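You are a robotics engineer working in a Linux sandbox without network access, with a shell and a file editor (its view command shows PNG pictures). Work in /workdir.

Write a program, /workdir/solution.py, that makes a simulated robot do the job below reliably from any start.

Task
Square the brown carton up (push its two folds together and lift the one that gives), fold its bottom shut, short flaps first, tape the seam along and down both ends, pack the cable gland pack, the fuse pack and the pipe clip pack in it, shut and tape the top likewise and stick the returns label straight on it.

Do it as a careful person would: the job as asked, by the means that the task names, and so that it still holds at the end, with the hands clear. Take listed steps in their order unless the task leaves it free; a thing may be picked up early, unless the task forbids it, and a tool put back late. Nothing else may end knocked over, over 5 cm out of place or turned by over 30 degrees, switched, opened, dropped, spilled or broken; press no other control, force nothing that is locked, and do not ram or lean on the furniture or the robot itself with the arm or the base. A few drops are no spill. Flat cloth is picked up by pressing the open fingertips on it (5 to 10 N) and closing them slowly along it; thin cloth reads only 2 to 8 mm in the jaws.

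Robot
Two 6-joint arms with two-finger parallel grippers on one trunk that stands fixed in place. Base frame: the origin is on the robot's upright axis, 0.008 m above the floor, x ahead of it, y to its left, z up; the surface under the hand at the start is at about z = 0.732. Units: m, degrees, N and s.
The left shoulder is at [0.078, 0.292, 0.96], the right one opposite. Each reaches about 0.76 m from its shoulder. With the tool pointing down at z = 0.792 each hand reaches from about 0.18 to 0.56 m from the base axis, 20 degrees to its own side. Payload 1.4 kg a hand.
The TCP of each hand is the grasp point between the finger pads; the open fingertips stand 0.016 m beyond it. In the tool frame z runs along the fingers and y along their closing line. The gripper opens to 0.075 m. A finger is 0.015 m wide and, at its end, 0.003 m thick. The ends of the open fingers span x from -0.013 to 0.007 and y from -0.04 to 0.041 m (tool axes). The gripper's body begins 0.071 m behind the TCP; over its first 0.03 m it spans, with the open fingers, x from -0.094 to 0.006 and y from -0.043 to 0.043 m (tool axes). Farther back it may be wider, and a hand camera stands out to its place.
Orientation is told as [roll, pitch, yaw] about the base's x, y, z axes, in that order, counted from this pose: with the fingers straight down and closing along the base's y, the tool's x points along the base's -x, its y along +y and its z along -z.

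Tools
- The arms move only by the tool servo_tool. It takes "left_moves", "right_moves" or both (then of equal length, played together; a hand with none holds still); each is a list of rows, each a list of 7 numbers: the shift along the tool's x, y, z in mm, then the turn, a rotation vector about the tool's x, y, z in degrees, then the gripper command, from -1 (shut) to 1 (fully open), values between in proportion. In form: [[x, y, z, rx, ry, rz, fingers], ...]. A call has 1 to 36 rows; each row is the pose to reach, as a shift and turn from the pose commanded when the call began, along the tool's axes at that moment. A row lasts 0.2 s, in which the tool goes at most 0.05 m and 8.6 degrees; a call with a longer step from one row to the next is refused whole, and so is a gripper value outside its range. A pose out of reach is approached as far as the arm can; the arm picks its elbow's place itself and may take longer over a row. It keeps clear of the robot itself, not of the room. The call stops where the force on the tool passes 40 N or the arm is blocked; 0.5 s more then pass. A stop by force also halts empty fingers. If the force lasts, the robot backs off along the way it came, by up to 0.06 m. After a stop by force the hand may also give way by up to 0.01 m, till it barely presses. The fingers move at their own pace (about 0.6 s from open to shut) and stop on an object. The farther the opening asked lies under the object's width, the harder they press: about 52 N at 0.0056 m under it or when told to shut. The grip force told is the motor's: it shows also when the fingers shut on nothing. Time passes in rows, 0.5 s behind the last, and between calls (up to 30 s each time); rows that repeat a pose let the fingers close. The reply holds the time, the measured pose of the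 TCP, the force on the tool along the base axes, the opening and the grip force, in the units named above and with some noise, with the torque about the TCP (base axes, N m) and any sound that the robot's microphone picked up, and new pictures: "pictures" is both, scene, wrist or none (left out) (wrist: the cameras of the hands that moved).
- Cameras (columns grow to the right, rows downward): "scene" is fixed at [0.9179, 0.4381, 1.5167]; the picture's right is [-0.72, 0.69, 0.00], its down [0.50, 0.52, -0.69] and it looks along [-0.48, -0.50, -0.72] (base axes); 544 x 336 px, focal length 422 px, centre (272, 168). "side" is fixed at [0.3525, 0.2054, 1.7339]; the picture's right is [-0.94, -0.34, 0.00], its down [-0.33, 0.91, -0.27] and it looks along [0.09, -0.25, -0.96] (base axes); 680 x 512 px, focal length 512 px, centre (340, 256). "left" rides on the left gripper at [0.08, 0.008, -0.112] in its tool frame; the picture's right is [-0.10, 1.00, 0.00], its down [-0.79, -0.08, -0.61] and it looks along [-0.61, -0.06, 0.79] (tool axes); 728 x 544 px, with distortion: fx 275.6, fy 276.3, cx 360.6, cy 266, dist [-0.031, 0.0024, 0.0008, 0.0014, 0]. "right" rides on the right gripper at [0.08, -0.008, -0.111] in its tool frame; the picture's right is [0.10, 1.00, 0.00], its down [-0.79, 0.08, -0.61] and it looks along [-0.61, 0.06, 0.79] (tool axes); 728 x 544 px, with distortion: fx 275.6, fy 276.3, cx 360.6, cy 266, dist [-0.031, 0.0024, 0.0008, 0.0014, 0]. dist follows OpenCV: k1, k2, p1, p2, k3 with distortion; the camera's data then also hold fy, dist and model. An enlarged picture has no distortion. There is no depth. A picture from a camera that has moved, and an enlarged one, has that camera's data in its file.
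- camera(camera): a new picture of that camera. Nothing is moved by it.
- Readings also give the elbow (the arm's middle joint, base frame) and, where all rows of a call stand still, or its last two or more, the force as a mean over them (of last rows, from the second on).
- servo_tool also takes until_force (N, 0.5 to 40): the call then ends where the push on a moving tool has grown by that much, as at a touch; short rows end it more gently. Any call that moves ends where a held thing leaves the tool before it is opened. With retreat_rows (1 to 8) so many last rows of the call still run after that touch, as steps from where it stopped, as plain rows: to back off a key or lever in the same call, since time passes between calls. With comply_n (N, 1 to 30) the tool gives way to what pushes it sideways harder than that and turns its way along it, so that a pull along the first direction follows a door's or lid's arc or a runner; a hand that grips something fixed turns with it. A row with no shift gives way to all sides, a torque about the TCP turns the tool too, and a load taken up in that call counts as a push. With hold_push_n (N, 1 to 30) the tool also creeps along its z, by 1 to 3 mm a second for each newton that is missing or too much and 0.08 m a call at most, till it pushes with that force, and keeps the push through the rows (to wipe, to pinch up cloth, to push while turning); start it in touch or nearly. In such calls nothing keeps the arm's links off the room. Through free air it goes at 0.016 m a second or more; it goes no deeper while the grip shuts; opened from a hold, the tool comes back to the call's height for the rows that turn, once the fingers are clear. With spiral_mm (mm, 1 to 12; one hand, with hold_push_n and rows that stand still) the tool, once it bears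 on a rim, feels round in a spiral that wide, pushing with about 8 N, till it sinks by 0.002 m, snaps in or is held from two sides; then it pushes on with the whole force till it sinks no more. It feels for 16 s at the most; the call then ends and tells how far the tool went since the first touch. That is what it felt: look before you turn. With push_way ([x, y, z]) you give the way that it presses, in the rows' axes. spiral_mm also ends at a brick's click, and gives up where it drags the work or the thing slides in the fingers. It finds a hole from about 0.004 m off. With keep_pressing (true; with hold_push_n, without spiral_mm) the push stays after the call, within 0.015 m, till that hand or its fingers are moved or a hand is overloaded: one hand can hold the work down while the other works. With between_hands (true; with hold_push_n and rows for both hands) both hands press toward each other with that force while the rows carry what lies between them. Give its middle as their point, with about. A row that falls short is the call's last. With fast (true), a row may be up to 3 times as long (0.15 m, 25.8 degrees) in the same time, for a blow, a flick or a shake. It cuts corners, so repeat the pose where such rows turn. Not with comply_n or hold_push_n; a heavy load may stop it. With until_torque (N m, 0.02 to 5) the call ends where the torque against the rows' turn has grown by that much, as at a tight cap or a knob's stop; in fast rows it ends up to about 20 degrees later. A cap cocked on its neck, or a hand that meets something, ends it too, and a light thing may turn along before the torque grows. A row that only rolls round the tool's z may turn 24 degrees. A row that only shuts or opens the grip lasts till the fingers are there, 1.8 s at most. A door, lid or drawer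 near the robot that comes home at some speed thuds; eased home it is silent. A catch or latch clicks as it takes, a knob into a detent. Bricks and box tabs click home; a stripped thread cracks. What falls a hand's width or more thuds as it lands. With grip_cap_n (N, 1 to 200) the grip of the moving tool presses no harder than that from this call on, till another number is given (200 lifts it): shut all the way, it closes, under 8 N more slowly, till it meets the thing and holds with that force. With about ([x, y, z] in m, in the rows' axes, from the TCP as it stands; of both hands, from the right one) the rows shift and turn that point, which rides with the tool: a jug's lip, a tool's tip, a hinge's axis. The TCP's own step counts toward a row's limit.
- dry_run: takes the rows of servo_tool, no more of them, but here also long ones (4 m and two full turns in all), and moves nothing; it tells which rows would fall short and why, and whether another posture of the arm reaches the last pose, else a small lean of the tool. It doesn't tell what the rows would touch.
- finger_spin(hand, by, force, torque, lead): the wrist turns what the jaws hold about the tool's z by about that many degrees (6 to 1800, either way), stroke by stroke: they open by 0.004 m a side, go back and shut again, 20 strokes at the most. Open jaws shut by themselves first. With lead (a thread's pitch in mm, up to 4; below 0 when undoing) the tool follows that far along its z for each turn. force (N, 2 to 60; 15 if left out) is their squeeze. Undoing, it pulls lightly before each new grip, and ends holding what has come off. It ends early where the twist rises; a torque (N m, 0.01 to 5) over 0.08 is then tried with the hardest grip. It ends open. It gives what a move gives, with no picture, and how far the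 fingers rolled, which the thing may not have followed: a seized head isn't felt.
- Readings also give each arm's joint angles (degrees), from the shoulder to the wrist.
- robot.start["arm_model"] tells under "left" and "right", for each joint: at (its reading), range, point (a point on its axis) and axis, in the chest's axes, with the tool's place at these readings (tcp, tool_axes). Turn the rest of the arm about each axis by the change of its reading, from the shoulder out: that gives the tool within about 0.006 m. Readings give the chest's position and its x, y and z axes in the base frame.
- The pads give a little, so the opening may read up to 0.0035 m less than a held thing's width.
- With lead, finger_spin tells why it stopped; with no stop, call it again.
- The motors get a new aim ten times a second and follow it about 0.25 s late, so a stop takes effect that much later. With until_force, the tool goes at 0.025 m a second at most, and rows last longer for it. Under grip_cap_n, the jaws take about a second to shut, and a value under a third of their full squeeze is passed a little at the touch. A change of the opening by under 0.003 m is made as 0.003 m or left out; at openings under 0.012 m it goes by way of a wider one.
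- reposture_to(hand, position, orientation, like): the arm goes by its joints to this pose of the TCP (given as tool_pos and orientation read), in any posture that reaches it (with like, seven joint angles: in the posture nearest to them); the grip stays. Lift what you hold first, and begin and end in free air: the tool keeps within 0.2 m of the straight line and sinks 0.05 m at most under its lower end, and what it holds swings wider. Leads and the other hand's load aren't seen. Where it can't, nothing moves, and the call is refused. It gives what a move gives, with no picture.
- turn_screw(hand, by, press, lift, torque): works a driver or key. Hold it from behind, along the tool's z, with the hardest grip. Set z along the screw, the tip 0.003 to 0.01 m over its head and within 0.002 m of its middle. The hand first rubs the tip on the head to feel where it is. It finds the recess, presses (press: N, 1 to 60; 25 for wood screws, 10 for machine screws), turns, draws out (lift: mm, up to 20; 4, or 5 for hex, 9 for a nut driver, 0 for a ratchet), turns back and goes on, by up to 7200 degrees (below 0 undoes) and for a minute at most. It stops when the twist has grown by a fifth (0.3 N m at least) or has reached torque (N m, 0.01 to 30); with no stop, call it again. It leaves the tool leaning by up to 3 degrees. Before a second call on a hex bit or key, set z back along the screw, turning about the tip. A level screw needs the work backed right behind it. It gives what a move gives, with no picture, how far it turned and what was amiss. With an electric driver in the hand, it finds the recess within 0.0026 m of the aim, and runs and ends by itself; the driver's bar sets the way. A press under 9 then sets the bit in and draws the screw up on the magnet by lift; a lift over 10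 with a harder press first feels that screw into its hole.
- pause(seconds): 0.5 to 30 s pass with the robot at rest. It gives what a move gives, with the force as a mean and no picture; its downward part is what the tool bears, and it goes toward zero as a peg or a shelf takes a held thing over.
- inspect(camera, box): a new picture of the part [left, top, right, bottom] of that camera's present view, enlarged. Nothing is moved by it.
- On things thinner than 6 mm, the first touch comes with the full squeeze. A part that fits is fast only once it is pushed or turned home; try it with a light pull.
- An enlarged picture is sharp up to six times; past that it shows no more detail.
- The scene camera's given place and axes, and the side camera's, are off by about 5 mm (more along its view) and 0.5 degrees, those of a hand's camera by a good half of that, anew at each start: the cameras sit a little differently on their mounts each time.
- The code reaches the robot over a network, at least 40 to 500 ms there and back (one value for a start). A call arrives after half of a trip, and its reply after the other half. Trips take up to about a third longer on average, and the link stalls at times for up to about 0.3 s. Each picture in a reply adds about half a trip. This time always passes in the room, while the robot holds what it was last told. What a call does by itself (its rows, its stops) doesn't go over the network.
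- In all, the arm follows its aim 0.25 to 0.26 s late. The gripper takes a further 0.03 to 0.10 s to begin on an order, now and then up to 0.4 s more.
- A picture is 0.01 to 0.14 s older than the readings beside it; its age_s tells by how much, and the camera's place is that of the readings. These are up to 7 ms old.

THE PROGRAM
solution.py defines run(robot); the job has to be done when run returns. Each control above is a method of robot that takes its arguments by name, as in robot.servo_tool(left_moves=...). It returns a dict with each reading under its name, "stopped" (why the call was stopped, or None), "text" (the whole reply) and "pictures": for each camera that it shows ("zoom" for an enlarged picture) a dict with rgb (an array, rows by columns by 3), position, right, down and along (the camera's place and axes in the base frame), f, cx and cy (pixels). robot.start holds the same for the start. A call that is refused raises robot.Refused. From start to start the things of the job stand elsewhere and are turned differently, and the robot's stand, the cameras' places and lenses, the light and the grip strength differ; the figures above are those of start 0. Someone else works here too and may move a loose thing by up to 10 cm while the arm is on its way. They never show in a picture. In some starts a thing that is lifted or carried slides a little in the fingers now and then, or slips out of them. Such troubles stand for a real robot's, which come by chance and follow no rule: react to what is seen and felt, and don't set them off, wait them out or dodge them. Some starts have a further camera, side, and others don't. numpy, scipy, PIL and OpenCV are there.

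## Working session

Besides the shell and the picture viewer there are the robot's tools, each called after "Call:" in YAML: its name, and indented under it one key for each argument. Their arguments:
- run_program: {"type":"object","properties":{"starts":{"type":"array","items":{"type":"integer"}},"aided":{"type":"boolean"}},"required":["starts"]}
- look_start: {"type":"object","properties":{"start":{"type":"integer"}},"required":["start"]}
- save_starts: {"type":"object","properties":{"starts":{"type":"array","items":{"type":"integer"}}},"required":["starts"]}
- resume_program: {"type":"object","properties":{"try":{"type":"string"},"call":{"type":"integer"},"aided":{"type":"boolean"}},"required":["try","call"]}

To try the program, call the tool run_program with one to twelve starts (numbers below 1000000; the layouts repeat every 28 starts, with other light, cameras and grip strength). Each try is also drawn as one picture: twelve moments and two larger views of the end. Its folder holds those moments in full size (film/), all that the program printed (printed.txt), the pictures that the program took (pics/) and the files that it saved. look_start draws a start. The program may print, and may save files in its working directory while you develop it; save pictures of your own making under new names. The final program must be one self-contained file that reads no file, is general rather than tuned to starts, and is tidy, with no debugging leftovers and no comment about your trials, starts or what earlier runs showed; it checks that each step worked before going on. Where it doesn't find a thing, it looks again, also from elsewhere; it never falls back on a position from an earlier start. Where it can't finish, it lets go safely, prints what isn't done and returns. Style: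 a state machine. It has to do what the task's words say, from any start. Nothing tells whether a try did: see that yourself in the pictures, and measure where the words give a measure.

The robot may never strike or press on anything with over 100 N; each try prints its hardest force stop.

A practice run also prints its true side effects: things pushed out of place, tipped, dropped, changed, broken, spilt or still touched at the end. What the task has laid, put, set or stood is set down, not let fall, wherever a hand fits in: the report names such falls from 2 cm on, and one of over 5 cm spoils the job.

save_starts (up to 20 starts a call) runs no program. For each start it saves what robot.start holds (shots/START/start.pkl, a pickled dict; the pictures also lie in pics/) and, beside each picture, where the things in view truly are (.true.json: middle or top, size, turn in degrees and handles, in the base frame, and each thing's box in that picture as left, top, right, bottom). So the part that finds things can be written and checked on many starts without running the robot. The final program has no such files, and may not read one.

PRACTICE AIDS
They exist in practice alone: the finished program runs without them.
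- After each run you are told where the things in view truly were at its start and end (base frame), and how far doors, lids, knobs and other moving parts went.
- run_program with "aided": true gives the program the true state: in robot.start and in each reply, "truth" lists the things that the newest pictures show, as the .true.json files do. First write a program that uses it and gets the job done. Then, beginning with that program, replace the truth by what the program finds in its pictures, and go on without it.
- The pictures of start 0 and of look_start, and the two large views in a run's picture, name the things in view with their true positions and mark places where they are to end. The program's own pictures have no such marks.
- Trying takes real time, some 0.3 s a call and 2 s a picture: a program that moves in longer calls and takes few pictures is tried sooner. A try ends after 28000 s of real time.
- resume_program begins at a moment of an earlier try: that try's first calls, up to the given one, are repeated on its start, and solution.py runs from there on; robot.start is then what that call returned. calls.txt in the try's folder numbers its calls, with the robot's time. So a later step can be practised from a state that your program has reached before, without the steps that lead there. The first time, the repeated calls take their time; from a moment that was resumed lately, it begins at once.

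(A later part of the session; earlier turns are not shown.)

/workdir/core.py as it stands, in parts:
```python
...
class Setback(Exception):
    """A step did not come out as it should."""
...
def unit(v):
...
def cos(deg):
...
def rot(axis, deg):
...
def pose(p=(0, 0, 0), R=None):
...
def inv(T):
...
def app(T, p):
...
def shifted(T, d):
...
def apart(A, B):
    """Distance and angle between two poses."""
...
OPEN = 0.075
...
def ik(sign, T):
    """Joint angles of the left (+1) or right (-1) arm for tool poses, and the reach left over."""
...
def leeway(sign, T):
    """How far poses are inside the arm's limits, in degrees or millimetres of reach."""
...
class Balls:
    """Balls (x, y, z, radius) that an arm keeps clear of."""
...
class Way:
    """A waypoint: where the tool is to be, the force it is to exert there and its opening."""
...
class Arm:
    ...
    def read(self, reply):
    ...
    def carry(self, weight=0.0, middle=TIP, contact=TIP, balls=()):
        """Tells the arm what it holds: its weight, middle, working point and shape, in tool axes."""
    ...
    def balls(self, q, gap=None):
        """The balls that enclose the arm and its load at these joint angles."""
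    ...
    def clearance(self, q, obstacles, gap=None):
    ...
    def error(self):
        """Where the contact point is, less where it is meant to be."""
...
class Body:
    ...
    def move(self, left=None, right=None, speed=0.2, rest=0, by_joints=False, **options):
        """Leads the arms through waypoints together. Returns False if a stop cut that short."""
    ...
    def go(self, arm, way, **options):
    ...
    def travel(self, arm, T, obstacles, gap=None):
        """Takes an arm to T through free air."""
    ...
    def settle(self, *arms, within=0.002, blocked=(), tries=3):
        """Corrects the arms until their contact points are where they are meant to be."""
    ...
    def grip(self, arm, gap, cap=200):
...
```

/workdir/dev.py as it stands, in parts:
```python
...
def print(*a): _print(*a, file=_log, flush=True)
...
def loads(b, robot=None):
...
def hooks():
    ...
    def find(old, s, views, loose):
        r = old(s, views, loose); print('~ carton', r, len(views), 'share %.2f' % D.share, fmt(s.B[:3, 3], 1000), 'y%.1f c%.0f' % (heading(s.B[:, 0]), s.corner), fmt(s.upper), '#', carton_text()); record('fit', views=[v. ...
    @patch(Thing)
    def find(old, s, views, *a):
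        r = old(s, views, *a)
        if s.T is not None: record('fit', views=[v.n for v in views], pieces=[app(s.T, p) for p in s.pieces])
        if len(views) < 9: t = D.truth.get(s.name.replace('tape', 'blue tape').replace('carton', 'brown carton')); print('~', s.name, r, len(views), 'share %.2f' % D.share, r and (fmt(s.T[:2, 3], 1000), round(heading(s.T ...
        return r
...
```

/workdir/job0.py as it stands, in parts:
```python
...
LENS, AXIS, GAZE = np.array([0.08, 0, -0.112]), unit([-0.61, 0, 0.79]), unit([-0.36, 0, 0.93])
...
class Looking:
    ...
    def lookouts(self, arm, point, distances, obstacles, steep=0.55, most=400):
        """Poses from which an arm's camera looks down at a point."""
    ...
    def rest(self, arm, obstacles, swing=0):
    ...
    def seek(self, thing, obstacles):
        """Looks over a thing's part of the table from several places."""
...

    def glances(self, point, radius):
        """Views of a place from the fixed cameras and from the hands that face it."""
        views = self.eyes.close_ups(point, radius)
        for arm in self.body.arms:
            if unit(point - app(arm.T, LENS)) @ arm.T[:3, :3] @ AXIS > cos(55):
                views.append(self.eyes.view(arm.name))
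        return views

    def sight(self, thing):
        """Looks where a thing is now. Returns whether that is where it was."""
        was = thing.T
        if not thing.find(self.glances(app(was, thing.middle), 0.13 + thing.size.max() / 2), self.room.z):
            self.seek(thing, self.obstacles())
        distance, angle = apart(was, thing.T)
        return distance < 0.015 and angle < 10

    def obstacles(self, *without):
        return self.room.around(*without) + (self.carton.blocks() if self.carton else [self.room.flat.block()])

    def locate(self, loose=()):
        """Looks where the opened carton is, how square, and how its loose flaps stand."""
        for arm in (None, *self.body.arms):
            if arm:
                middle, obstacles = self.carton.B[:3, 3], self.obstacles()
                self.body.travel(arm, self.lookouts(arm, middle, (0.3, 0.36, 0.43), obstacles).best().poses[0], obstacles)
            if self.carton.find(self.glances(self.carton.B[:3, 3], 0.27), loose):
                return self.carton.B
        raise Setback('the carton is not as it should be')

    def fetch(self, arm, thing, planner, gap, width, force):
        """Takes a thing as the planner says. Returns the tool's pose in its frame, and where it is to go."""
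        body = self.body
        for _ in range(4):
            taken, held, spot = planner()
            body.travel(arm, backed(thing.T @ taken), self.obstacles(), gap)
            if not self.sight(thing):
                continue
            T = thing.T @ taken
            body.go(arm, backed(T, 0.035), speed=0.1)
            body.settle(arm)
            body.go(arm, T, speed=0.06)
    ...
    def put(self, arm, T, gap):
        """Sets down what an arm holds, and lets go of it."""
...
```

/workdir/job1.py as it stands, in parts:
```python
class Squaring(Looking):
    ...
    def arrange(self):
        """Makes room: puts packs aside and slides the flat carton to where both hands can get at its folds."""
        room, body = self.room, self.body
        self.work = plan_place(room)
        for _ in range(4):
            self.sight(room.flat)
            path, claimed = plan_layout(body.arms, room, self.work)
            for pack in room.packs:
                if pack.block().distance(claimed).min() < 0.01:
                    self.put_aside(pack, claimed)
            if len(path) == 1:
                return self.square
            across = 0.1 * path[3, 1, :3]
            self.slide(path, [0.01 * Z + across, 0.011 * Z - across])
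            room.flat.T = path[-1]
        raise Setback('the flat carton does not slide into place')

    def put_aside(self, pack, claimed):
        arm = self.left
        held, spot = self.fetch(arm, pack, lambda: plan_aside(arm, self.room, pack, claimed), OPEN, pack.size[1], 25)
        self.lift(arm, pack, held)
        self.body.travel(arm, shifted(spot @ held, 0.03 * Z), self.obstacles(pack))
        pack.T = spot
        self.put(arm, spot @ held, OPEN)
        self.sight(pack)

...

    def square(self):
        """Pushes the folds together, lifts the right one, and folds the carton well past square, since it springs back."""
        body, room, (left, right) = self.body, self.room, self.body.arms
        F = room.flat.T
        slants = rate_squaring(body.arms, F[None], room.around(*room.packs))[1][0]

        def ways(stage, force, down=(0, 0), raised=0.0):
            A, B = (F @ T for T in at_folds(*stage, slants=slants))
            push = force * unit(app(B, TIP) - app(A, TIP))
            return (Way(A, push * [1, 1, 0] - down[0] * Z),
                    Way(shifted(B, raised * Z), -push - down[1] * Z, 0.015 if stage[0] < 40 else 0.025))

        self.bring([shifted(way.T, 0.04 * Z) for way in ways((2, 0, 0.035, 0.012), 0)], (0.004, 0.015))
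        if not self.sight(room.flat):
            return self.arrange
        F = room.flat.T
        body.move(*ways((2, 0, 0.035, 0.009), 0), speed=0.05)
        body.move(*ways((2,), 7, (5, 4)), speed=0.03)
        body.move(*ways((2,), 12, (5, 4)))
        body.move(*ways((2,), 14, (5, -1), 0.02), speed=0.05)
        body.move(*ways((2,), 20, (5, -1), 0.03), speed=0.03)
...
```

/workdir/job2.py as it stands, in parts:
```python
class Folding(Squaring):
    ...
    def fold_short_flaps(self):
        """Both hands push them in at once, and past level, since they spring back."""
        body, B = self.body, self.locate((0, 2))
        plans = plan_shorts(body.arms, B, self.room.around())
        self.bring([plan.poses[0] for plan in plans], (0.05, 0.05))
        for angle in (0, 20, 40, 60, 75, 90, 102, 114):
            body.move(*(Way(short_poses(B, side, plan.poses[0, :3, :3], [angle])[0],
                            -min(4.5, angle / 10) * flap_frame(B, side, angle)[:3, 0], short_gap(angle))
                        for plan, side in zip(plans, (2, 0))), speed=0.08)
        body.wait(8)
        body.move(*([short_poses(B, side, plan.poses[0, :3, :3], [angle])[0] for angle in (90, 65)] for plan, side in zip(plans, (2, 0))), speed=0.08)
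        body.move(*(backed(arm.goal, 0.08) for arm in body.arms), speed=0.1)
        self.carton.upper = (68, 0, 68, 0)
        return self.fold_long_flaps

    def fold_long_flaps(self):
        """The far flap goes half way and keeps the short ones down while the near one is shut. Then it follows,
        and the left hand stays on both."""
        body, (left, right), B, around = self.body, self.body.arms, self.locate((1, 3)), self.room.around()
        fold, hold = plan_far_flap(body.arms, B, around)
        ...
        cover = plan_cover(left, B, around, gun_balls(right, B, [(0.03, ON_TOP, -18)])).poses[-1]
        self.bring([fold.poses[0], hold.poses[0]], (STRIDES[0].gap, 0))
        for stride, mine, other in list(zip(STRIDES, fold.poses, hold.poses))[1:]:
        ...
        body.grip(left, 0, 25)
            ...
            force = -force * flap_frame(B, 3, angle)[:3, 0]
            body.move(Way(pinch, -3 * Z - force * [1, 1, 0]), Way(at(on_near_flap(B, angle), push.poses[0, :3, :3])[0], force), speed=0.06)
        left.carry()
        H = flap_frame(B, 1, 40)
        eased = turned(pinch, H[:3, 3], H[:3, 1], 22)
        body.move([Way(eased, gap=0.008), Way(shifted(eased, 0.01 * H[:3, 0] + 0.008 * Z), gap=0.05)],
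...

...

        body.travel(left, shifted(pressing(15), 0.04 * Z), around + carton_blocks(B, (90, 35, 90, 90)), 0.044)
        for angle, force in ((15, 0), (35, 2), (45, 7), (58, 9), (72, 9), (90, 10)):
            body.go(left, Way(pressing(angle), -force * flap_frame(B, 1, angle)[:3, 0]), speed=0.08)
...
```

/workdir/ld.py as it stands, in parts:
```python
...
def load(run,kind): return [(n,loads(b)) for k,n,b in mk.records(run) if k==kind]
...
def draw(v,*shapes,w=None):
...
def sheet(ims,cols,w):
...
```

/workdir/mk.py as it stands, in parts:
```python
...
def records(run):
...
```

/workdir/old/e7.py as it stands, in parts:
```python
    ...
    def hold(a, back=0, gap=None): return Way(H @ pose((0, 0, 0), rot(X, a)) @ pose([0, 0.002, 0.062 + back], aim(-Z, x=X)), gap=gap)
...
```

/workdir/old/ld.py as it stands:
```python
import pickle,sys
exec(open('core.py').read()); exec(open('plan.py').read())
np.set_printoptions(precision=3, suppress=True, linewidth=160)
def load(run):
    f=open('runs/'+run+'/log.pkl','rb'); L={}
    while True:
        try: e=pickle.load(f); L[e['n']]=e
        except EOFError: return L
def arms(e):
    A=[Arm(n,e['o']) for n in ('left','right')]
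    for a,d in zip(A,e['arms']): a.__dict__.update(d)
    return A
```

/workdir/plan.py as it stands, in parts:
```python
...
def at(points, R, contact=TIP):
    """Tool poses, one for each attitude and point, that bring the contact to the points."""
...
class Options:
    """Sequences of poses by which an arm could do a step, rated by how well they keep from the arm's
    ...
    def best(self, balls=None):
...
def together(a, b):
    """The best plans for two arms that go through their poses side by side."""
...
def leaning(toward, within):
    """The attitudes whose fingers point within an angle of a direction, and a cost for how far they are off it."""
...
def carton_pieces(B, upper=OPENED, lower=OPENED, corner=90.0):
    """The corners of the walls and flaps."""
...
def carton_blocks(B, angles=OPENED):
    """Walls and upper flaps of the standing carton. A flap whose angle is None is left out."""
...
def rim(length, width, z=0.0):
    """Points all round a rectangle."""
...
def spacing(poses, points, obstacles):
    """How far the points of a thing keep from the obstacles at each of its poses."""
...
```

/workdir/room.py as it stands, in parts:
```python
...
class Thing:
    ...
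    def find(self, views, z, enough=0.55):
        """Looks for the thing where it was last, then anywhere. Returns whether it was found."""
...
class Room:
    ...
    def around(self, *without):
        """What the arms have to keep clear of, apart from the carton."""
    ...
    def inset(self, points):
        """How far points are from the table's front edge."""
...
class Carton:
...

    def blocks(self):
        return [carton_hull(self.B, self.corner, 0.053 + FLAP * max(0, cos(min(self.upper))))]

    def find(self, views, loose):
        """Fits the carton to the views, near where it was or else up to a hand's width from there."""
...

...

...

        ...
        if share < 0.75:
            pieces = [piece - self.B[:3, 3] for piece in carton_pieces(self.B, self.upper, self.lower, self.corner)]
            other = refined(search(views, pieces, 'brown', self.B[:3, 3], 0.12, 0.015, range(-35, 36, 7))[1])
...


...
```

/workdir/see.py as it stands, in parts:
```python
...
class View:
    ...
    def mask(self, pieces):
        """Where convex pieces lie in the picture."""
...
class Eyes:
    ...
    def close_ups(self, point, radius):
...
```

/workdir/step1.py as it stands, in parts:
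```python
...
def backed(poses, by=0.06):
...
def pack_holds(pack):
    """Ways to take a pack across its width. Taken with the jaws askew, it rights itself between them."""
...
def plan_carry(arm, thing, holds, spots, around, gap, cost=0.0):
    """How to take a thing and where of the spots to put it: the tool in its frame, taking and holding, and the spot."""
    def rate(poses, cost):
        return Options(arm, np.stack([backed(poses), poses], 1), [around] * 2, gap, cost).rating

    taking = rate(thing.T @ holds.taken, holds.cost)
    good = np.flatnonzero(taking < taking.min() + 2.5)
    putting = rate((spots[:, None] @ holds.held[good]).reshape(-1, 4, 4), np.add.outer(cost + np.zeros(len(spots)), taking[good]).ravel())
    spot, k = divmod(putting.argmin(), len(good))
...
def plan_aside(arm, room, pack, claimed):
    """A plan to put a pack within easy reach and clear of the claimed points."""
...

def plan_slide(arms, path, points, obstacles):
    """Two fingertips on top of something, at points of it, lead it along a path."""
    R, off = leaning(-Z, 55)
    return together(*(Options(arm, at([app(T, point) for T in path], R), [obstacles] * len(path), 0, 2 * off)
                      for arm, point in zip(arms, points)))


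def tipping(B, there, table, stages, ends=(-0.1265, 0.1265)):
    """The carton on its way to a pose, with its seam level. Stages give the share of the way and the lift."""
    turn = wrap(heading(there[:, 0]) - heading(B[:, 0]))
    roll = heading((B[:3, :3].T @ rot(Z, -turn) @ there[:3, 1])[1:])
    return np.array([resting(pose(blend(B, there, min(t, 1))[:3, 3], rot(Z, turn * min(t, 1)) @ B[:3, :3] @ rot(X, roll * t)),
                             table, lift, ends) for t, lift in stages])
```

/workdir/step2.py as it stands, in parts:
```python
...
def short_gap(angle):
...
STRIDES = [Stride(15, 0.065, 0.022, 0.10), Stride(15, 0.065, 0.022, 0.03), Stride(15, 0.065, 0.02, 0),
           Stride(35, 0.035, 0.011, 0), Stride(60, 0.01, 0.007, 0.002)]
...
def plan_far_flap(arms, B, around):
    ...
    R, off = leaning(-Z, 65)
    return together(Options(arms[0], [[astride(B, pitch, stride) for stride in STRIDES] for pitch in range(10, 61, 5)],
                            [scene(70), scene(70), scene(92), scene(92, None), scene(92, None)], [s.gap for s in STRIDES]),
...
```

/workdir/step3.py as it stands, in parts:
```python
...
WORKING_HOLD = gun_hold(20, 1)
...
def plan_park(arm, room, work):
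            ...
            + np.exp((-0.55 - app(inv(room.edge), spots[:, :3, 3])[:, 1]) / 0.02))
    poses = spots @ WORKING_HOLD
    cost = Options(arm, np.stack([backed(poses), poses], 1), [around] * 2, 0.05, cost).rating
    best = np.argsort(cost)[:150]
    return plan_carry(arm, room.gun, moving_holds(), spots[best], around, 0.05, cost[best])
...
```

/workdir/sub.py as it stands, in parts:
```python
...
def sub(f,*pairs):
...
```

```bash
cd /workdir && grep -E '^[!~]' runs/066_start27/log.txt | cut -c1-150; ./lg 066_start47 stand turn_gun;  ./lg 066_start47 fold_short_flaps tape
```

```text
~ carton True 3 share 0.97 ('534,-312', -95) ('542,-238,752', -95.0)
~ cable gland pack True 4 share 0.80 ('529,-9', 1) ('532,-8,770', -179.0)
~ cable gland pack True 3 share 0.70 ('599,280', 31) ('604,280,770', -150.0)
!SETBACK 77 the left arm cannot reach ['arrange:1484', 'put_aside:1494', 'fetch:1436', 'plan_aside:1067', 'plan_carry:1054', 'rate:1052', '__init__:47
= 87 stand 139s w92  @478,-166,818 y-94 t0
91 l 373,-170,894 e -1,-1,-4 F 1,-2,-0 g 18 # w92  @478,-166,818 y-94 t0
92 grip l 374,-171,905 e -0,-2,8 F 2,-3,-2 g 3 # w91 b-7 @476,-166,820 y-94 t2
93 l 504,-94,984 e -1,-1,2 F 1,-1,-1 g 3 # w90 b-2 @428,-139,886 y-50 t94
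94 settle l 504,-94,981 e -0,-1,-0 F 1,-0,-1 g 3 # w90 b-2 @428,-139,883 y-50 t93
95 l 503,-96,970 e 1,1,8 F 2,-2,-2 g 3 # w90 b-2 @432,-136,867 y-50 t91
96 l 502,-95,965 e 0,1,3 F 1,-1,-1 g 13 # w89  @431,-138,866 y-50
97 grip l 502,-95,965 e 1,1,3 F 1,-1,-1 g 50 # w89  @431,-138,866 y-50
98 l 469,-54,1005 e -0,-1,-2 F -1,1,1 g 50 # w89  @431,-138,866 y-50
~ carton True 4 share 0.77 427,-134,865 y-48.6 c89 0,0,0,0 # w89  @431,-138,866 y-50
= 146 fold_short_flaps 214s w89  @431,-138,866 y-50
~ carton True 4 share 0.73 426,-134,865 y-48.3 c89 2,0,3,0 # w89  @431,-138,866 y-50
153 l 377,-51,979 e 1,1,-0 F 1,-2,-3 g 50 | r 497,-196,976 e 1,-1,0 F 0,1,-2 g 50 # w89  @431,-138,866 y-50
154 l 386,-61,974 e -4,5,-4 F 2,-3,-2 g 50 | r 489,-186,970 e 7,-7,-3 F -2,3,-2 g 50 # w89 l11 r9 @430,-136,866 y-50
155 l 398,-75,967 e -3,5,-1 F 3,-4,-5 g 50 | r 480,-175,965 e 10,-8,1 F -3,4,-3 g 50 # w89 l31 r26 @430,-135,866 y-50
156 l 408,-87,952 e -2,3,-2 F 3,-3,-5 g 50 | r 468,-160,950 e 6,-4,0 F -2,2,-2 g 50 # w89 l56 r54 @430,-135,866 y-50
157 l 408,-90,932 e 1,1,-5 F 1,-1,-5 g 31 | r 466,-160,937 e 4,-1,3 F -1,1,-5 g 32 # w89 l79 r70 @431,-134,866 y-50
158 l 403,-89,913 e 2,1,-5 F -0,-0,-5 g 12 | r 465,-163,911 e -0,2,-6 F -1,-1,-2 g 12 # w89 l96 r96 @431,-134,866 y-51
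159 l 395,-82,893 e -1,5,-10 F -1,1,-3 g 0 | r 468,-169,896 e -1,1,-7 F 0,-1,-2 g 0 # w89 l114 r108 @430,-134,866 y-51
160 l 391,-77,881 e -2,8,-11 F -1,1,-3 g 0 | r 471,-173,886 e -1,-0,-6 F 1,-2,-2 g 0 # w89 l129 r118 @430,-134,866 y-51
162 l 409,-91,949 e -1,-0,0 F 0,0,-0 g 0 | r 461,-158,942 e -1,-1,-3 F -0,-0,1 g 0 # w89 l77 r71 @430,-134,866 y-51
163 l 398,-39,1007 e -1,1,-3 F -1,1,3 g 0 | r 441,-191,1013 e -1,1,-1 F -1,-1,3 g 0 # w89 l77 r70 @430,-134,866 y-51
= 163 fold_long_flaps 237s w89 l77 r70 @430,-134,866 y-51
~ carton True 4 share 0.80 426,-132,865 y-49.1 c89 68,-5,68,2 # w89 l77 r70 @430,-134,866 y-51
170 l 439,-23,962 e -0,0,-1 F 2,-1,-2 g 65 | r 454,-195,952 e 1,-0,-3 F -0,0,1 g 0 # w89 l77 r70 @430,-134,866 y-51
171 l 436,-20,924 e -5,2,-9 F 3,-2,-5 g 65 | r 450,-196,910 e -3,-1,-4 F 1,0,-4 g 0 # w89 l91 r95 @430,-134,866 y-51
172 l 435,-21,926 e 2,9,-8 F -5,1,1 g 35 | r 450,-196,910 e -3,-1,-4 F 1,0,-4 g 0 # w87 b9 l92 r95 @426,-136,866 y-48
!STOP 173 stopped in row 6 (left hand): the held thing left the tool; the commanded pose is now the measured one
174 l 425,-32,919 e -1,4,-8 F -2,1,-1 g 10 | r 450,-196,909 e -3,-1,-5 F 0,0,-3 g 0 # w87 b53 l90 r96 @426,-138,866 y-48
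175 grip l 424,-32,917 e -1,4,-10 F -2,1,-1 g 3 # w87 b59 l90 r96 @426,-138,866 y-48
176 l 423,-33,915 e -2,3,-12 F -2,1,-4 g 3 | r 452,-196,1013 e -1,-1,-1 F -0,0,0 g 0 # w88 b59 l90 r89 @426,-138,866 y-48
178 r 359,-183,972 e -3,-2,-5 F 2,2,-2 g 0 # w88 b59 f4 l90 r89 @426,-138,866 y-48
179 settle r 358,-182,976 e -3,-1,-0 F 1,1,0 g 0 # w88 b59 f4 l90 r89 @426,-138,866 y-48
180 l 464,-89,913 e -3,1,-12 F -4,-1,-2 g 3 | r 369,-178,982 e 5,1,5 F 3,3,-1 g 0 # w88 b60 f11 l90 r89 @426,-138,866 y-48
181 l 462,-91,913 e -5,-2,-12 F -6,-3,-2 g 3 | r 379,-173,985 e 11,3,9 F 4,4,-2 g 0 # w88 b60 f18 l90 r89 @426,-138,866 y-48
182 l 457,-98,914 e -10,-8,-12 F -5,-5,-3 g 3 | r 387,-166,984 e 13,4,8 F 4,4,-1 g 0 # w87 b60 btf=-2 f29 ftf=2 l90 r89 @421,-144,866 y-49
183 l 459,-97,914 e -9,-7,-12 F -6,-4,-2 g 3 | r 390,-164,984 e 9,0,11 F 8,8,-7 g 0 # w87 b60 f30 l90 r89 @422,-143,866 y-49
184 l 463,-92,913 e -4,-2,-12 F -9,-3,-1 g 3 | r 395,-160,983 e 7,-2,15 F 9,9,-11 g 0 # w87 b60 btf=4 f30 ftf=-3 l90 r89 @428,-138,866 y-48
185 l 470,-81,912 e 3,9,-13 F -10,-2,-0 g 3 | r 405,-153,981 e 7,-3,24 F 9,10,-15 g 0 # w87 b60 btf=9 f30 ftf=-5 l90 r89 @436,-130,865 y-46
186 l 476,-70,911 e 8,19,-14 F -9,-1,-0 g 3 | r 413,-145,976 e 8,-1,32 F 10,11,-20 g 0 # w87 b60 btf=13 f30 ftf=-9 l90 r89 @443,-121,864 y-43
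187 l 481,-60,909 e 14,30,-16 F -9,-1,0 g 3 | r 420,-137,974 e 11,3,45 F 9,10,-22 g 0 # w87 b60 btf=18 f30 ftf=-14 l90 r89 @450,-112,863 y-41 t91
188 l 483,-55,908 e 15,34,-17 F -9,0,0 g 3 | r 421,-135,970 e 11,4,52 F 10,10,-25 g 0 # w87 b60 btf=19 f30 ftf=-14 l90 r89 @452,-109,863 y-41 t91
189 l 432,-29,941 e -3,-2,-4 F 3,-1,-1 g 50 | r 421,-145,915 e 11,-6,-3 F -1,1,-14 g 0 # w87 b31 btf=6 f90 ftf=6 l92 r91 @444,-124,865 y-31
190 l 378,4,970 e -1,-0,-3 F -1,1,1 g 50 # w88 b30 btf=6 f90 ftf=6 l90 r90 @444,-124,865 y-31
192 l 419,-64,973 e -1,-1,-5 F 1,-0,1 g 46 # w88 b30 btf=6 f90 ftf=6 l90 r90 @444,-124,865 y-31
193 l 406,-75,962 e -1,-0,-8 F -1,-1,-0 g 46 # w88 b40 btf=6 f90 ftf=6 l90 r90 @444,-124,865 y-31
194 l 391,-82,951 e -10,-2,-13 F -3,-3,-3 g 43 # w88 b56 btf=6 f90 ftf=6 l90 r90 @444,-124,865 y-31
195 l 371,-87,929 e -24,-1,-26 F -3,1,-2 g 43 # w88 b82 btf=6 f90 ftf=6 l90 r90 @444,-124,865 y-31
196 l 368,-89,919 e -23,0,-24 F -0,-0,-5 g 43 # w88 b90 btf=6 f90 ftf=6 l90 r90 @444,-124,865 y-31
197 l 382,-91,917 e -6,1,-10 F 0,0,-9 g 43 # w88 b90 btf=6 f90 ftf=6 l90 r90 @444,-124,865 y-31
198 l 379,-89,913 e -9,3,-15 F 0,0,-15 g 43 | r 420,-140,919 e 10,-1,1 F -2,-0,-0 g 0 # w88 b90 btf=8 f90 ftf=4 l90 r90 @446,-122,865 y-31
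199 r 374,-175,982 e -1,1,2 F -1,-2,3 g 0 # w88 b90 btf=8 f90 ftf=4 l90 r90 @446,-122,865 y-31
= 199 take_gun 292s w88 b90 btf=8 f90 ftf=4 l90 r90 @446,-122,865 y-31
~ carton True 4 share 0.62 441,-120,865 y-30.3 c86 90,90,90,90 # w88 b90 btf=8 f90 ftf=4 l90 r90 @446,-122,865 y-31
~ tape gun False 2 share 0.47 False ('422,-547,768', 40.0)
~ tape gun True 1 share 1.00 ('448,-520', 36) ('422,-547,768', 40.0)
209 fetch r 391,-588,787 e 6,2,10 F 0,-1,-3 g 0 # w88 b90 btf=8 f90 ftf=4 l90 r90 @446,-122,865 y-31
210 settle r 391,-589,786 e 5,2,9 F 1,-1,-6 g 0 # w88 b90 btf=8 f90 ftf=4 l90 r90 @446,-122,865 y-31
211 settle r 391,-589,786 e 5,2,9 F 1,-2,-8 g 0 # w88 b90 btf=8 f90 ftf=4 l90 r90 @446,-122,865 y-31
212 settle r 390,-589,785 e 5,1,9 F 1,-2,-11 g 0 # w88 b90 btf=8 f90 ftf=4 l90 r90 @446,-122,865 y-31
213 fetch r 404,-590,783 e 9,-7,40 F 6,-1,-19 g 0 # w88 b90 btf=8 f90 ftf=4 l90 r90 @446,-122,865 y-31
214 settle r 404,-590,782 e 9,-7,39 F 9,-1,-26 g 0 # w88 b90 btf=8 f90 ftf=4 l90 r90 @446,-122,865 y-31
215 grip r 405,-590,782 e 10,-7,39 F 9,-1,-26 g 0 # w88 b90 btf=8 f90 ftf=4 l90 r90 @446,-122,865 y-31
216 grip r 419,-610,786 e 24,-27,43 F 7,0,-24 g 50 # w88 b90 btf=8 f90 ftf=4 l90 r90 @446,-122,865 y-31
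217 fetch r 381,-596,787 e 3,-1,-13 F -3,-1,-1 g 50 # w88 b90 btf=8 f90 ftf=4 l90 r90 @446,-122,865 y-31
~ tape gun False 2 share 0.37 False ('408,-544,768', 26.0)
~ tape gun True 1 share 1.00 ('439,-525', 29) ('408,-545,768', 26.0)
~ tape gun False 2 share 0.40 False ('408,-545,768', 26.0)
~ tape gun True 1 share 0.90 ('439,-526', 26) ('408,-545,768', 26.0)
227 fetch r 373,-583,786 e 8,1,10 F -1,-1,-1 g 0 # w88 b90 btf=8 f90 ftf=4 l90 r90 @446,-122,865 y-31
228 settle r 373,-583,786 e 7,1,10 F -1,-1,-4 g 0 # w88 b90 btf=8 f90 ftf=4 l90 r90 @446,-122,865 y-31
229 settle r 372,-583,785 e 7,0,9 F -0,-2,-8 g 0 # w88 b90 btf=8 f90 ftf=4 l90 r90 @446,-122,865 y-31
230 settle r 372,-583,785 e 7,0,9 F -0,-2,-10 g 0 # w88 b90 btf=8 f90 ftf=4 l90 r90 @446,-122,865 y-31
231 fetch r 391,-588,783 e 15,-9,40 F 5,-2,-18 g 0 # w88 b90 btf=8 f90 ftf=4 l90 r90 @446,-122,865 y-31
232 settle r 392,-588,783 e 16,-10,39 F 8,-2,-26 g 0 # w88 b90 btf=8 f90 ftf=4 l90 r90 @446,-122,865 y-31
233 grip r 392,-588,783 e 16,-10,39 F 8,-2,-26 g 0 # w88 b90 btf=8 f90 ftf=4 l90 r90 @446,-122,865 y-31
234 grip r 402,-610,786 e 26,-32,43 F 6,-0,-24 g 49 # w88 b90 btf=8 f90 ftf=4 l90 r90 @446,-122,865 y-31
235 fetch r 355,-589,787 e -2,-2,-13 F -2,-0,-0 g 50 # w88 b90 btf=8 f90 ftf=4 l90 r90 @446,-122,865 y-31
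~ tape gun False 2 share 0.36 False ('395,-546,768', 12.0)
~ tape gun True 1 share 0.80 ('429,-535', 12) ('395,-546,768', 12.0)
~ tape gun False 2 share 0.45 False ('395,-546,768', 12.0)
~ tape gun True 1 share 0.75 ('429,-535', 12) ('395,-546,768', 12.0)
245 fetch r 352,-571,787 e 8,2,10 F -1,-1,-2 g 0 # w88 b90 btf=8 f90 ftf=4 l90 r90 @446,-122,865 y-31
246 settle r 351,-572,786 e 8,1,10 F -1,-2,-5 g 0 # w88 b90 btf=8 f90 ftf=4 l90 r90 @446,-122,865 y-31
247 settle r 351,-572,785 e 7,2,9 F -1,-2,-7 g 0 # w88 b90 btf=8 f90 ftf=4 l90 r90 @446,-122,865 y-31
248 settle r 351,-572,785 e 7,1,9 F -0,-3,-10 g 0 # w88 b90 btf=8 f90 ftf=4 l90 r90 @446,-122,865 y-31
249 fetch r 381,-592,784 e 26,-21,40 F 5,-3,-19 g 0 # w88 b90 btf=8 f90 ftf=4 l90 r90 @446,-122,865 y-31
250 settle r 380,-591,782 e 25,-20,39 F 7,-2,-25 g 0 # w88 b90 btf=8 f90 ftf=4 l90 r90 @446,-122,865 y-31
251 grip r 380,-591,782 e 25,-20,39 F 7,-2,-26 g 0 # w88 b90 btf=8 f90 ftf=4 l90 r90 @446,-122,865 y-31
252 grip r 384,-610,785 e 28,-39,41 F 5,-0,-23 g 50 # w88 b90 btf=8 f90 ftf=4 l90 r90 @446,-122,865 y-31
253 fetch r 326,-569,786 e -9,6,-14 F -2,0,-1 g 50 # w88 b90 btf=8 f90 ftf=4 l90 r90 @446,-122,865 y-31
~ tape gun False 2 share 0.38 False ('383,-545,768', -7.0)
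~ tape gun True 1 share 0.65 ('417,-547', -6) ('383,-546,768', -6.0)
!reach 258 right [-57.  18. 133.  16.  77. 131.]
!SHORT 258 right row 8 (row 8: joint 6 at its end (1 is at the shoulder); short by 0.009 m and 4.0 degrees)
~ tape gun False 2 share 0.38 False ('383,-546,768', -6.0)
!reach 261 right [-55.  16. 131.  19.  76. 125.]
~ tape gun True 1 share 0.69 ('418,-547', -6) ('383,-546,768', -6.0)
!reach 263 right [-56.  23. 133.  10.  77. 132.]
263 fetch r 359,-533,801 e 34,24,24 F -13,-9,19 g 0 # w88 b90 btf=8 f90 ftf=4 l90 r90 @446,-122,865 y-31
!reach 264 right [-58.  25. 135.   8.  77. 139.]
!SHORT 264 right row 1 (row 1: joint 6 at its end (1 is at the shoulder); short by 0.009 m and 4.0 degrees)
264 settle r 358,-536,800 e 33,21,24 F -15,-13,22 g 0 # w88 b90 btf=8 f90 ftf=4 l90 r90 @446,-122,865 y-31
!reach 265 right [-58.  25. 135.   5.  78. 139.]
265 settle r 362,-540,803 e 37,16,27 F -15,-13,21 g 0 # w88 b90 btf=8 f90 ftf=4 l90 r90 @446,-122,865 y-31
!reach 266 right [-58.  25. 135.   4.  79. 139.]
266 settle r 364,-545,804 e 40,12,28 F -14,-13,19 g 0 # w88 b90 btf=8 f90 ftf=4 l90 r90 @446,-122,865 y-31
!reach 267 right [-57.  28. 135.   2.  79. 139.]
267 fetch r 391,-551,795 e 55,7,51 F -12,-12,15 g 0 # w88 b90 btf=8 f90 ftf=4 l90 r90 @446,-122,865 y-31
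!reach 268 right [-56.  33. 134.  -2.  80. 141.]
!SHORT 268 right row 1 (row 1: joint 6 at its end (1 is at the shoulder); short by 0.012 m and 3.0 degrees)
268 settle r 391,-551,795 e 55,7,51 F -13,-14,14 g 0 # w88 b90 btf=8 f90 ftf=4 l90 r90 @446,-122,865 y-31
!reach 269 right [-56.  33. 134.  -2.  80. 141.]
269 grip r 391,-551,795 e 55,7,51 F -13,-14,14 g 0 # w88 b90 btf=8 f90 ftf=4 l90 r90 @446,-122,865 y-31
!reach 270 right [-56.  33. 134.  -2.  80. 141.]
270 grip r 398,-560,801 e 61,-2,57 F -15,-12,14 g 49 # w88 b90 btf=8 f90 ftf=4 l90 r90 @446,-122,865 y-31
!reach 271 right [-56.  28. 135.   3.  79. 139.]
271 fetch r 361,-528,837 e 45,28,37 F -16,-15,22 g 50 # w88 b90 btf=8 f90 ftf=4 l90 r90 @446,-122,865 y-31
~ tape gun False 2 share 0.38 False ('407,-539,768', -9.0)
!reach 274 right [-56.  17. 131.  16.  77. 128.]
~ tape gun True 1 share 0.82 ('441,-542', -9) ('407,-539,768', -9.0)
!SETBACK 275 the tape gun cannot be taken ['take_gun:1655', 'fetch:1450']
= end 275 412s w88 b90 btf=8 f90 ftf=4 l90 r90 @446,-122,865 y-31
```

```bash
cd /workdir && export OMP_NUM_THREADS=1 && cat > lg <<'E'
#!/usr/bin/env python3
"""lg run from to [flags]: log lines between states or call numbers. flags: p position, e error, F force, g gap, l/r one arm, - only events"""
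import sys,re,glob
run,a,b=sys.argv[1:4]; fl=(sys.argv[4:] or ['e'])[0]; on=False; last=set(); out=[]; n=0; pw=''
for l in open(glob.glob('runs/'+run.replace('_','_start') +'/log.txt')[0]):
    w=l.split()
    if not w: continue
    if w[0].isdigit(): n=int(w[0])
    if w[0]=='=' and w[2]==a or a.isdigit() and n>=int(a): on=True
    if on and out and (w[0]=='=' and w[2]==b or b.isdigit() and n>int(b)): break
    if not on or w[1:2]==['travel']: continue
    l,_,t=l.strip().partition('#'); t=t.replace('wall ','w').replace('f=','').split(); new=[x for x in t if x not in last or x=='rip']; last=set(t) or last
    if w[0].isdigit():
        if '-' in fl: continue
        l=w[0]+(' '+w[1])*(w[1]!=pw); pw=w[1]
        for m in re.finditer(r'([lr]) (\S+) e (\S+) F (\S+) g (\S+)',' '.join(w)):
            if m[1] in fl or not set('lr')&set(fl): l+=' '+m[1]+' '.join(k*(k!='e')+v for k,v in zip('peFg',m.groups()[1:]) if k in fl)
    out.append(' '.join([l.strip()[:160]]+new).replace('-0,','0,'))
print(' | '.join(out))
E
cat >> ld.py <<'E'
def fits(run,*ns,w=400,cols=4):
    V={n:e['view'] for n,e in [(n,loads(b)) for k,n,b in mk.records(run) if k=='view' and any(m-5<=n<=m for m in ns)]}
    sheet([draw(V[k],e['pieces']) for n,e in load(run,'fit') if n in ns for k in e['views']],cols,w)
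def arms_at(run,m): return [loads(b)['arms'] for k,n,b in mk.records(run) if k in('move','view') and n==m][0]
E
sed -i "s/print('~ carton', r,/print('~', D.n, 'carton', r,/; s/print('~', s.name, r,/print('~', D.n, s.name, r,/" dev.py
cat > t.py <<'E'
exec(open('ld.py').read()); R='066_start47'
L=arms_at(R,184)[0]; B=pose((.424,-.136,.865),rot(Z,-48)); print('pitch',np.degrees(np.arccos(L.T[:3,2]@B[:3,0])))
for a in (20,30,45,60,75): print(a,L.clearance(L.q,carton_blocks(B,(None,None,None,a))[-1:]).round(3),end=' ')
ns=[n for n,e in load(R,'fit') if 199<n<208]; fits(R,*ns[:2],w=420,cols=3)
E
python3 t.py; ./lg 066_47 turn_gun fold_short_flaps e
```

```text
pitch 28.60770461508764
20 -0.001 30 -0.008 45 -0.013 60 -0.013 75 -0.001 = 102 turn_gun 166s wall 89  @431,-138,866 y-50 t90 | ~ tape gun False 4 share 0.51 False ('608,-517,768', 22.0) | ~ tape gun True 1 share 0.86 ('637,-503', 21) ('608,-517,768', 22.0) | 110 fetch r6,-7,13 w89 @431,-138,866 y-50 t90 | 111 settle r6,-7,12 | 112 r6,-6,11 | 113 r6,-6,11 | 114 fetch r18,-14,40 | 115 settle r17,-15,39 | 116 grip r15,-17,36 | 117 r24,-22,39 | 118 fetch r3,15,-10 | ~ tape gun False 4 share 0.39 False ('612,-503,768', -3.0) | ~ tape gun True 1 share 1.00 ('644,-505', -3) ('612,-503,768', -3.0) | ~ tape gun True 4 share 0.59 ('643,-501', -3) ('612,-503,768', -3.0) | 130 r-1,-2,-2 | 131 settle r2,-1,2 | 132 r0,1,-2 | 133 fetch r-1,-1,-2 | 134 settle r-2,1,-1 | 135 grip r-2,1,-1 | 136 shift_gun r-3,2,-13 | 138 put r1,-1,1 | 139 r2,-2,3 | 140 r2,-2,0 | 141 grip r0,-2,-0 | 142 put r-1,1,-2 | ~ tape gun False 2 share 0.50 False ('422,-547,768', 40.0) | ~ tape gun True 1 share 1.00 ('447,-521', 39) ('422,-547,768', 40.0)
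```

View /workdir/v/m.png

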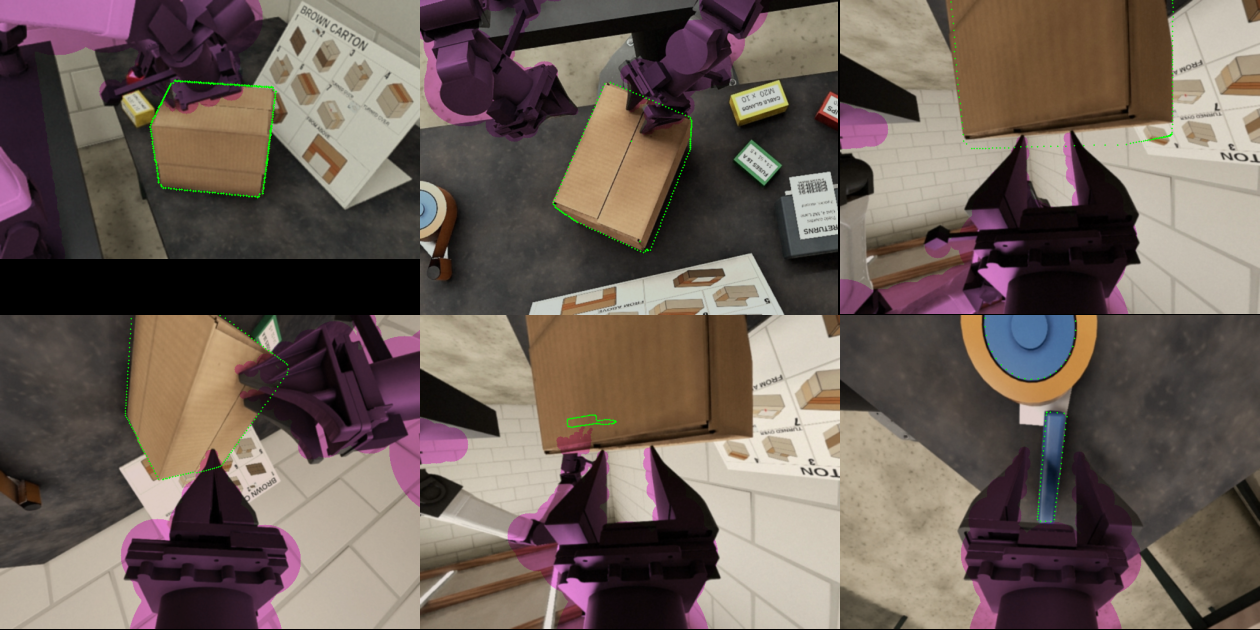

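```bash
cd /workdir && export OMP_NUM_THREADS=1 && python3 - <<'E'
from sub import *
put('job0.py','''
    def glances(self, point, radius):
        """Views of a place from the fixed cameras and from the hands that face it and press on nothing."""
        views = self.eyes.close_ups(point, radius)
        for arm in self.body.arms:
            if unit(point - app(arm.T, LENS)) @ arm.T[:3, :3] @ AXIS > cos(55) and not arm.force.any():
                views.append(self.eyes.view(arm.name))
        return views

    def sight(self, thing):
        """Looks where a thing is now. Returns whether it was seen at once and where it was before."""
        was, middle = thing.T, app(thing.T, thing.middle)
        views = self.glances(middle, 0.13 + thing.size.max() / 2)
        for view in views:
            if self.carton and apart(view.T, self.carton.B)[0] < apart(view.T, pose(middle))[0]:
                view.hidden |= view.mask(self.carton.pieces())
        if not thing.find(views, self.room.z):
            self.seek(thing, self.obstacles())
            return False
        distance, angle = apart(was, thing.T)
        return distance < 0.015 and angle < 10

    def fetch(self, arm, thing, planner, gap, width, force):
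        """Takes a thing as the planner says. Returns the tool's pose in its frame, and where it is to go."""
        body = self.body
        for _ in range(5):
            taken, held, spot = planner()
            body.travel(arm, backed(thing.T @ taken), self.obstacles(), gap)
            if not self.sight(thing):
                continue
            T = thing.T @ taken
            body.go(arm, backed(T, 0.05), speed=0.1)
            body.settle(arm)
            body.go(arm, T, speed=0.06)
            if np.linalg.norm(arm.error()) < 0.012:
                body.settle(arm, tries=1)
                if abs(body.grip(arm, 0, force) - width) < 0.005:
                    return held, spot
                body.grip(arm, gap)
            body.go(arm, backed(T), speed=0.1)
            self.sight(thing)
        raise Setback('the %s cannot be taken' % thing.name)

    def slide(self, arms, path, points, around):
        """Fingertips press on top of a thing, at points of it, and lead it along a path."""
        body = self.body
        plans = dict(zip(arms, plan_slide(arms, path, points, around)))
        self.bring({arm: Way(shifted(plan.poses[0], 0.03 * Z), gap=0) for arm, plan in plans.items()})
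        body.move(**{arm.name: [plan.poses[0], Way(plan.poses[0], -6 * Z)] for arm, plan in plans.items()}, speed=0.05)
        body.move(**{arm.name: [Way(T, 4.5 * unit(T[:3, 3] - S[:3, 3]) - 6 * Z) for S, T in zip(plan.poses, plan.poses[1:])]
                     for arm, plan in plans.items()}, speed=0.06)
        ends = {arm.name: shifted(arm.goal, arm.error()) for arm in arms}
        body.move(**{name: [Way(T, -4 * Z), T, shifted(T, 0.04 * Z)] for name, T in ends.items()}, speed=0.1)

    def bring(self, ways):
        """Takes the arms to their waypoints through free air, the left one first."""
        obstacles = self.obstacles()
        if self.left.clearance(ik(1, ways[self.left].T)[0], [Balls(self.right.balls(self.right.q))]) < 0.05:
            self.rest(self.right, obstacles, 10)
        for arm, way in ways.items():
            self.body.travel(arm, way.T, obstacles, way.gap)

    def take_pack(self, pack, planner):
        """Lifts a pack as the planner says. Returns the tool's pose in its frame, and where it is to go."""
        arm, radius = self.left, pack.size[2] / 2
        held, spot = self.fetch(arm, pack, planner, OPEN, pack.size[1], 25)
        middles = [(x, y, radius) for x in np.linspace(-1, 1, 4) * (pack.size[0] / 2 - 0.7 * radius)
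                   for y in np.array([-1, 1]) * (pack.size[1] / 2 - 0.7 * radius)]
        arm.carry(1.0, app(inv(held), pack.middle), balls=np.insert(app(inv(held), middles), 3, radius, 1))
        self.body.go(arm, shifted(backed(arm.goal, 0.02), 0.015 * Z), speed=0.1)
        return held, spot

    def put_aside(self, pack, claimed):
        """Moves a pack to within easy reach and off the claimed points. One that lies too far to be taken is drawn nearer."""
        arm, room = self.left, self.room
        if not in_reach(arm, room, pack):
            path = plan_draw(room, pack, self.obstacles(pack)[1:])
            self.slide([arm], path, [pack.size[2] * Z], room.around())
            pack.T = path[-1]
            self.body.travel(arm, self.lookouts(arm, pack.T[:3, 3], (0.25, 0.33), self.obstacles()).best().poses[0], self.obstacles())
            self.sight(pack)
        held, spot = self.take_pack(pack, lambda: plan_aside(arm, room, pack, claimed))
        self.body.travel(arm, shifted(spot @ held, 0.03 * Z), self.obstacles(pack))
        pack.T = spot
        self.put(arm, spot @ held, OPEN)
        self.sight(pack)
''')
s=open('job1.py').read(); a=s.index('    def put_aside'); b=s.index('    def square'); open('job1.py','w').write(s[:a]+s[b:])
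sub('job1.py','self.slide(path, [0.01 * Z + across, 0.011 * Z - across])','self.slide(body.arms, path, [0.01 * Z + across, 0.011 * Z - across], room.around())',
'self.bring([shifted(way.T, 0.04 * Z) for way in ways((2, 0, 0.035, 0.012), 0)], (0.004, 0.015))',
'''self.bring({arm: Way(shifted(way.T, 0.04 * Z), gap=way.gap) for arm, way in zip(body.arms, ways((2, 0, 0.035, 0.012), 0))})''',
"Way(A, push * [1, 1, 0] - down[0] * Z)","Way(A, push * [1, 1, 0] - down[0] * Z, 0.004)",
"body, room, (left, right) = self.body, self.room, self.body.arms","body, room = self.body, self.room")
sub('job2.py','self.bring([plan.poses[0] for plan in plans], (0.05, 0.05))','self.bring({arm: Way(plan.poses[0], gap=short_gap(0)) for arm, plan in zip(body.arms, plans)})',
'self.bring([fold.poses[0], hold.poses[0]], (STRIDES[0].gap, 0))','self.bring({left: Way(fold.poses[0], gap=STRIDES[0].gap), right: Way(hold.poses[0], gap=0)})',
'-min(4.5, angle / 10)','-min(2.5, angle / 8)','((15, 0), (35, 2), (45, 7), (58, 9), (72, 9), (90, 10))','((15, 0), (35, 1), (45, 3.5), (58, 5), (72, 6), (90, 8))',
"""push.poses[0, :3, :3])[0], force), speed=0.06)
""","""push.poses[0, :3, :3])[0], force), speed=0.06)
            if right.error() @ unit(force) < -0.025:
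                raise Setback('the near long flap is caught')
""")
sub('step2.py','for pitch in range(10, 61, 5)]','for pitch in (12, 14)]')
put('step1.py','''
def plan_slide(arms, path, points, obstacles):
    R, off = leaning(-Z, 75)
    options = [Options(arm, at([app(T, point) for T in path] + [app(path[0], point + 0.03 * Z)], R),
                       [obstacles] * (len(path) + 1), 0, 2 * off) for arm, point in zip(arms, points)]
    return [plan._replace(poses=plan.poses[:-1]) for plan in (together(*options) if len(arms) == 2 else [options[0].best()])]

def in_reach(arm, room, pack):
    holds = pack_holds(pack)
    with suppress(Setback):
        return rate_holds(arm, pack.T @ holds.taken, room.around(pack), OPEN, holds.cost).min() < 5

def rate_holds(arm, poses, around, gap, cost):
    return Options(arm, np.stack([backed(poses), poses], 1), [around] * 2, gap, cost).rating

def plan_draw(room, pack, obstacles):
    """A straight path that brings a pack nearer to the left arm."""
    home = np.array([0.35, 0.3, room.z]) - pack.T[:3, 3]
    paths = np.array([[shifted(pack.T, t * rot(Z, turn) @ unit(home)) for t in np.linspace(0, length, 6)]
                      for turn in range(-60, 61, 10) for length in (0.06, 0.1, 0.14, 0.18)])
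    ends = paths[:, -1, :3, 3]
    free = np.minimum(spacing(paths[:, 1:], rim(*pack.size[:2], 0.01), obstacles).min(1), room.inset(ends) - 0.05)
    return paths[(np.linalg.norm(ends - pack.T[:3, 3] - home, axis=1) + 0.1 * np.exp(-free / 0.01)).argmin()]
''')
sub('step1.py','''    def rate(poses, cost):
        return Options(arm, np.stack([backed(poses), poses], 1), [around] * 2, gap, cost).rating

    taking = rate(thing.T @ holds.taken, holds.cost)''','''    taking = rate_holds(arm, thing.T @ holds.taken, around, gap, holds.cost)''',
"putting = rate((spots[:, None] @ holds.held[good]).reshape(-1, 4, 4), np.add","putting = rate_holds(arm, (spots[:, None] @ holds.held[good]).reshape(-1, 4, 4), around, gap,\n                         np.add")
sub('step3.py','''    poses = spots @ WORKING_HOLD
    cost = Options(arm, np.stack([backed(poses), poses], 1), [around] * 2, 0.05, cost).rating
''','''    cost = rate_holds(arm, spots @ WORKING_HOLD, around, 0.05, cost + np.exp((20 - leeway(arm.sign, spots @ WORKING_HOLD)) / 8))
''')
sub('room.py','''    def blocks(self):
        return [carton_hull''','''    def pieces(self):
        return carton_pieces(self.B, self.upper, self.lower, self.corner)

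    def blocks(self):
        return [carton_hull''',"for piece in carton_pieces(self.B, self.upper, self.lower, self.corner)]","for piece in self.pieces()]")
E
python3 mk.py && python3 -c "import solution"
```

```text
(no output)
```

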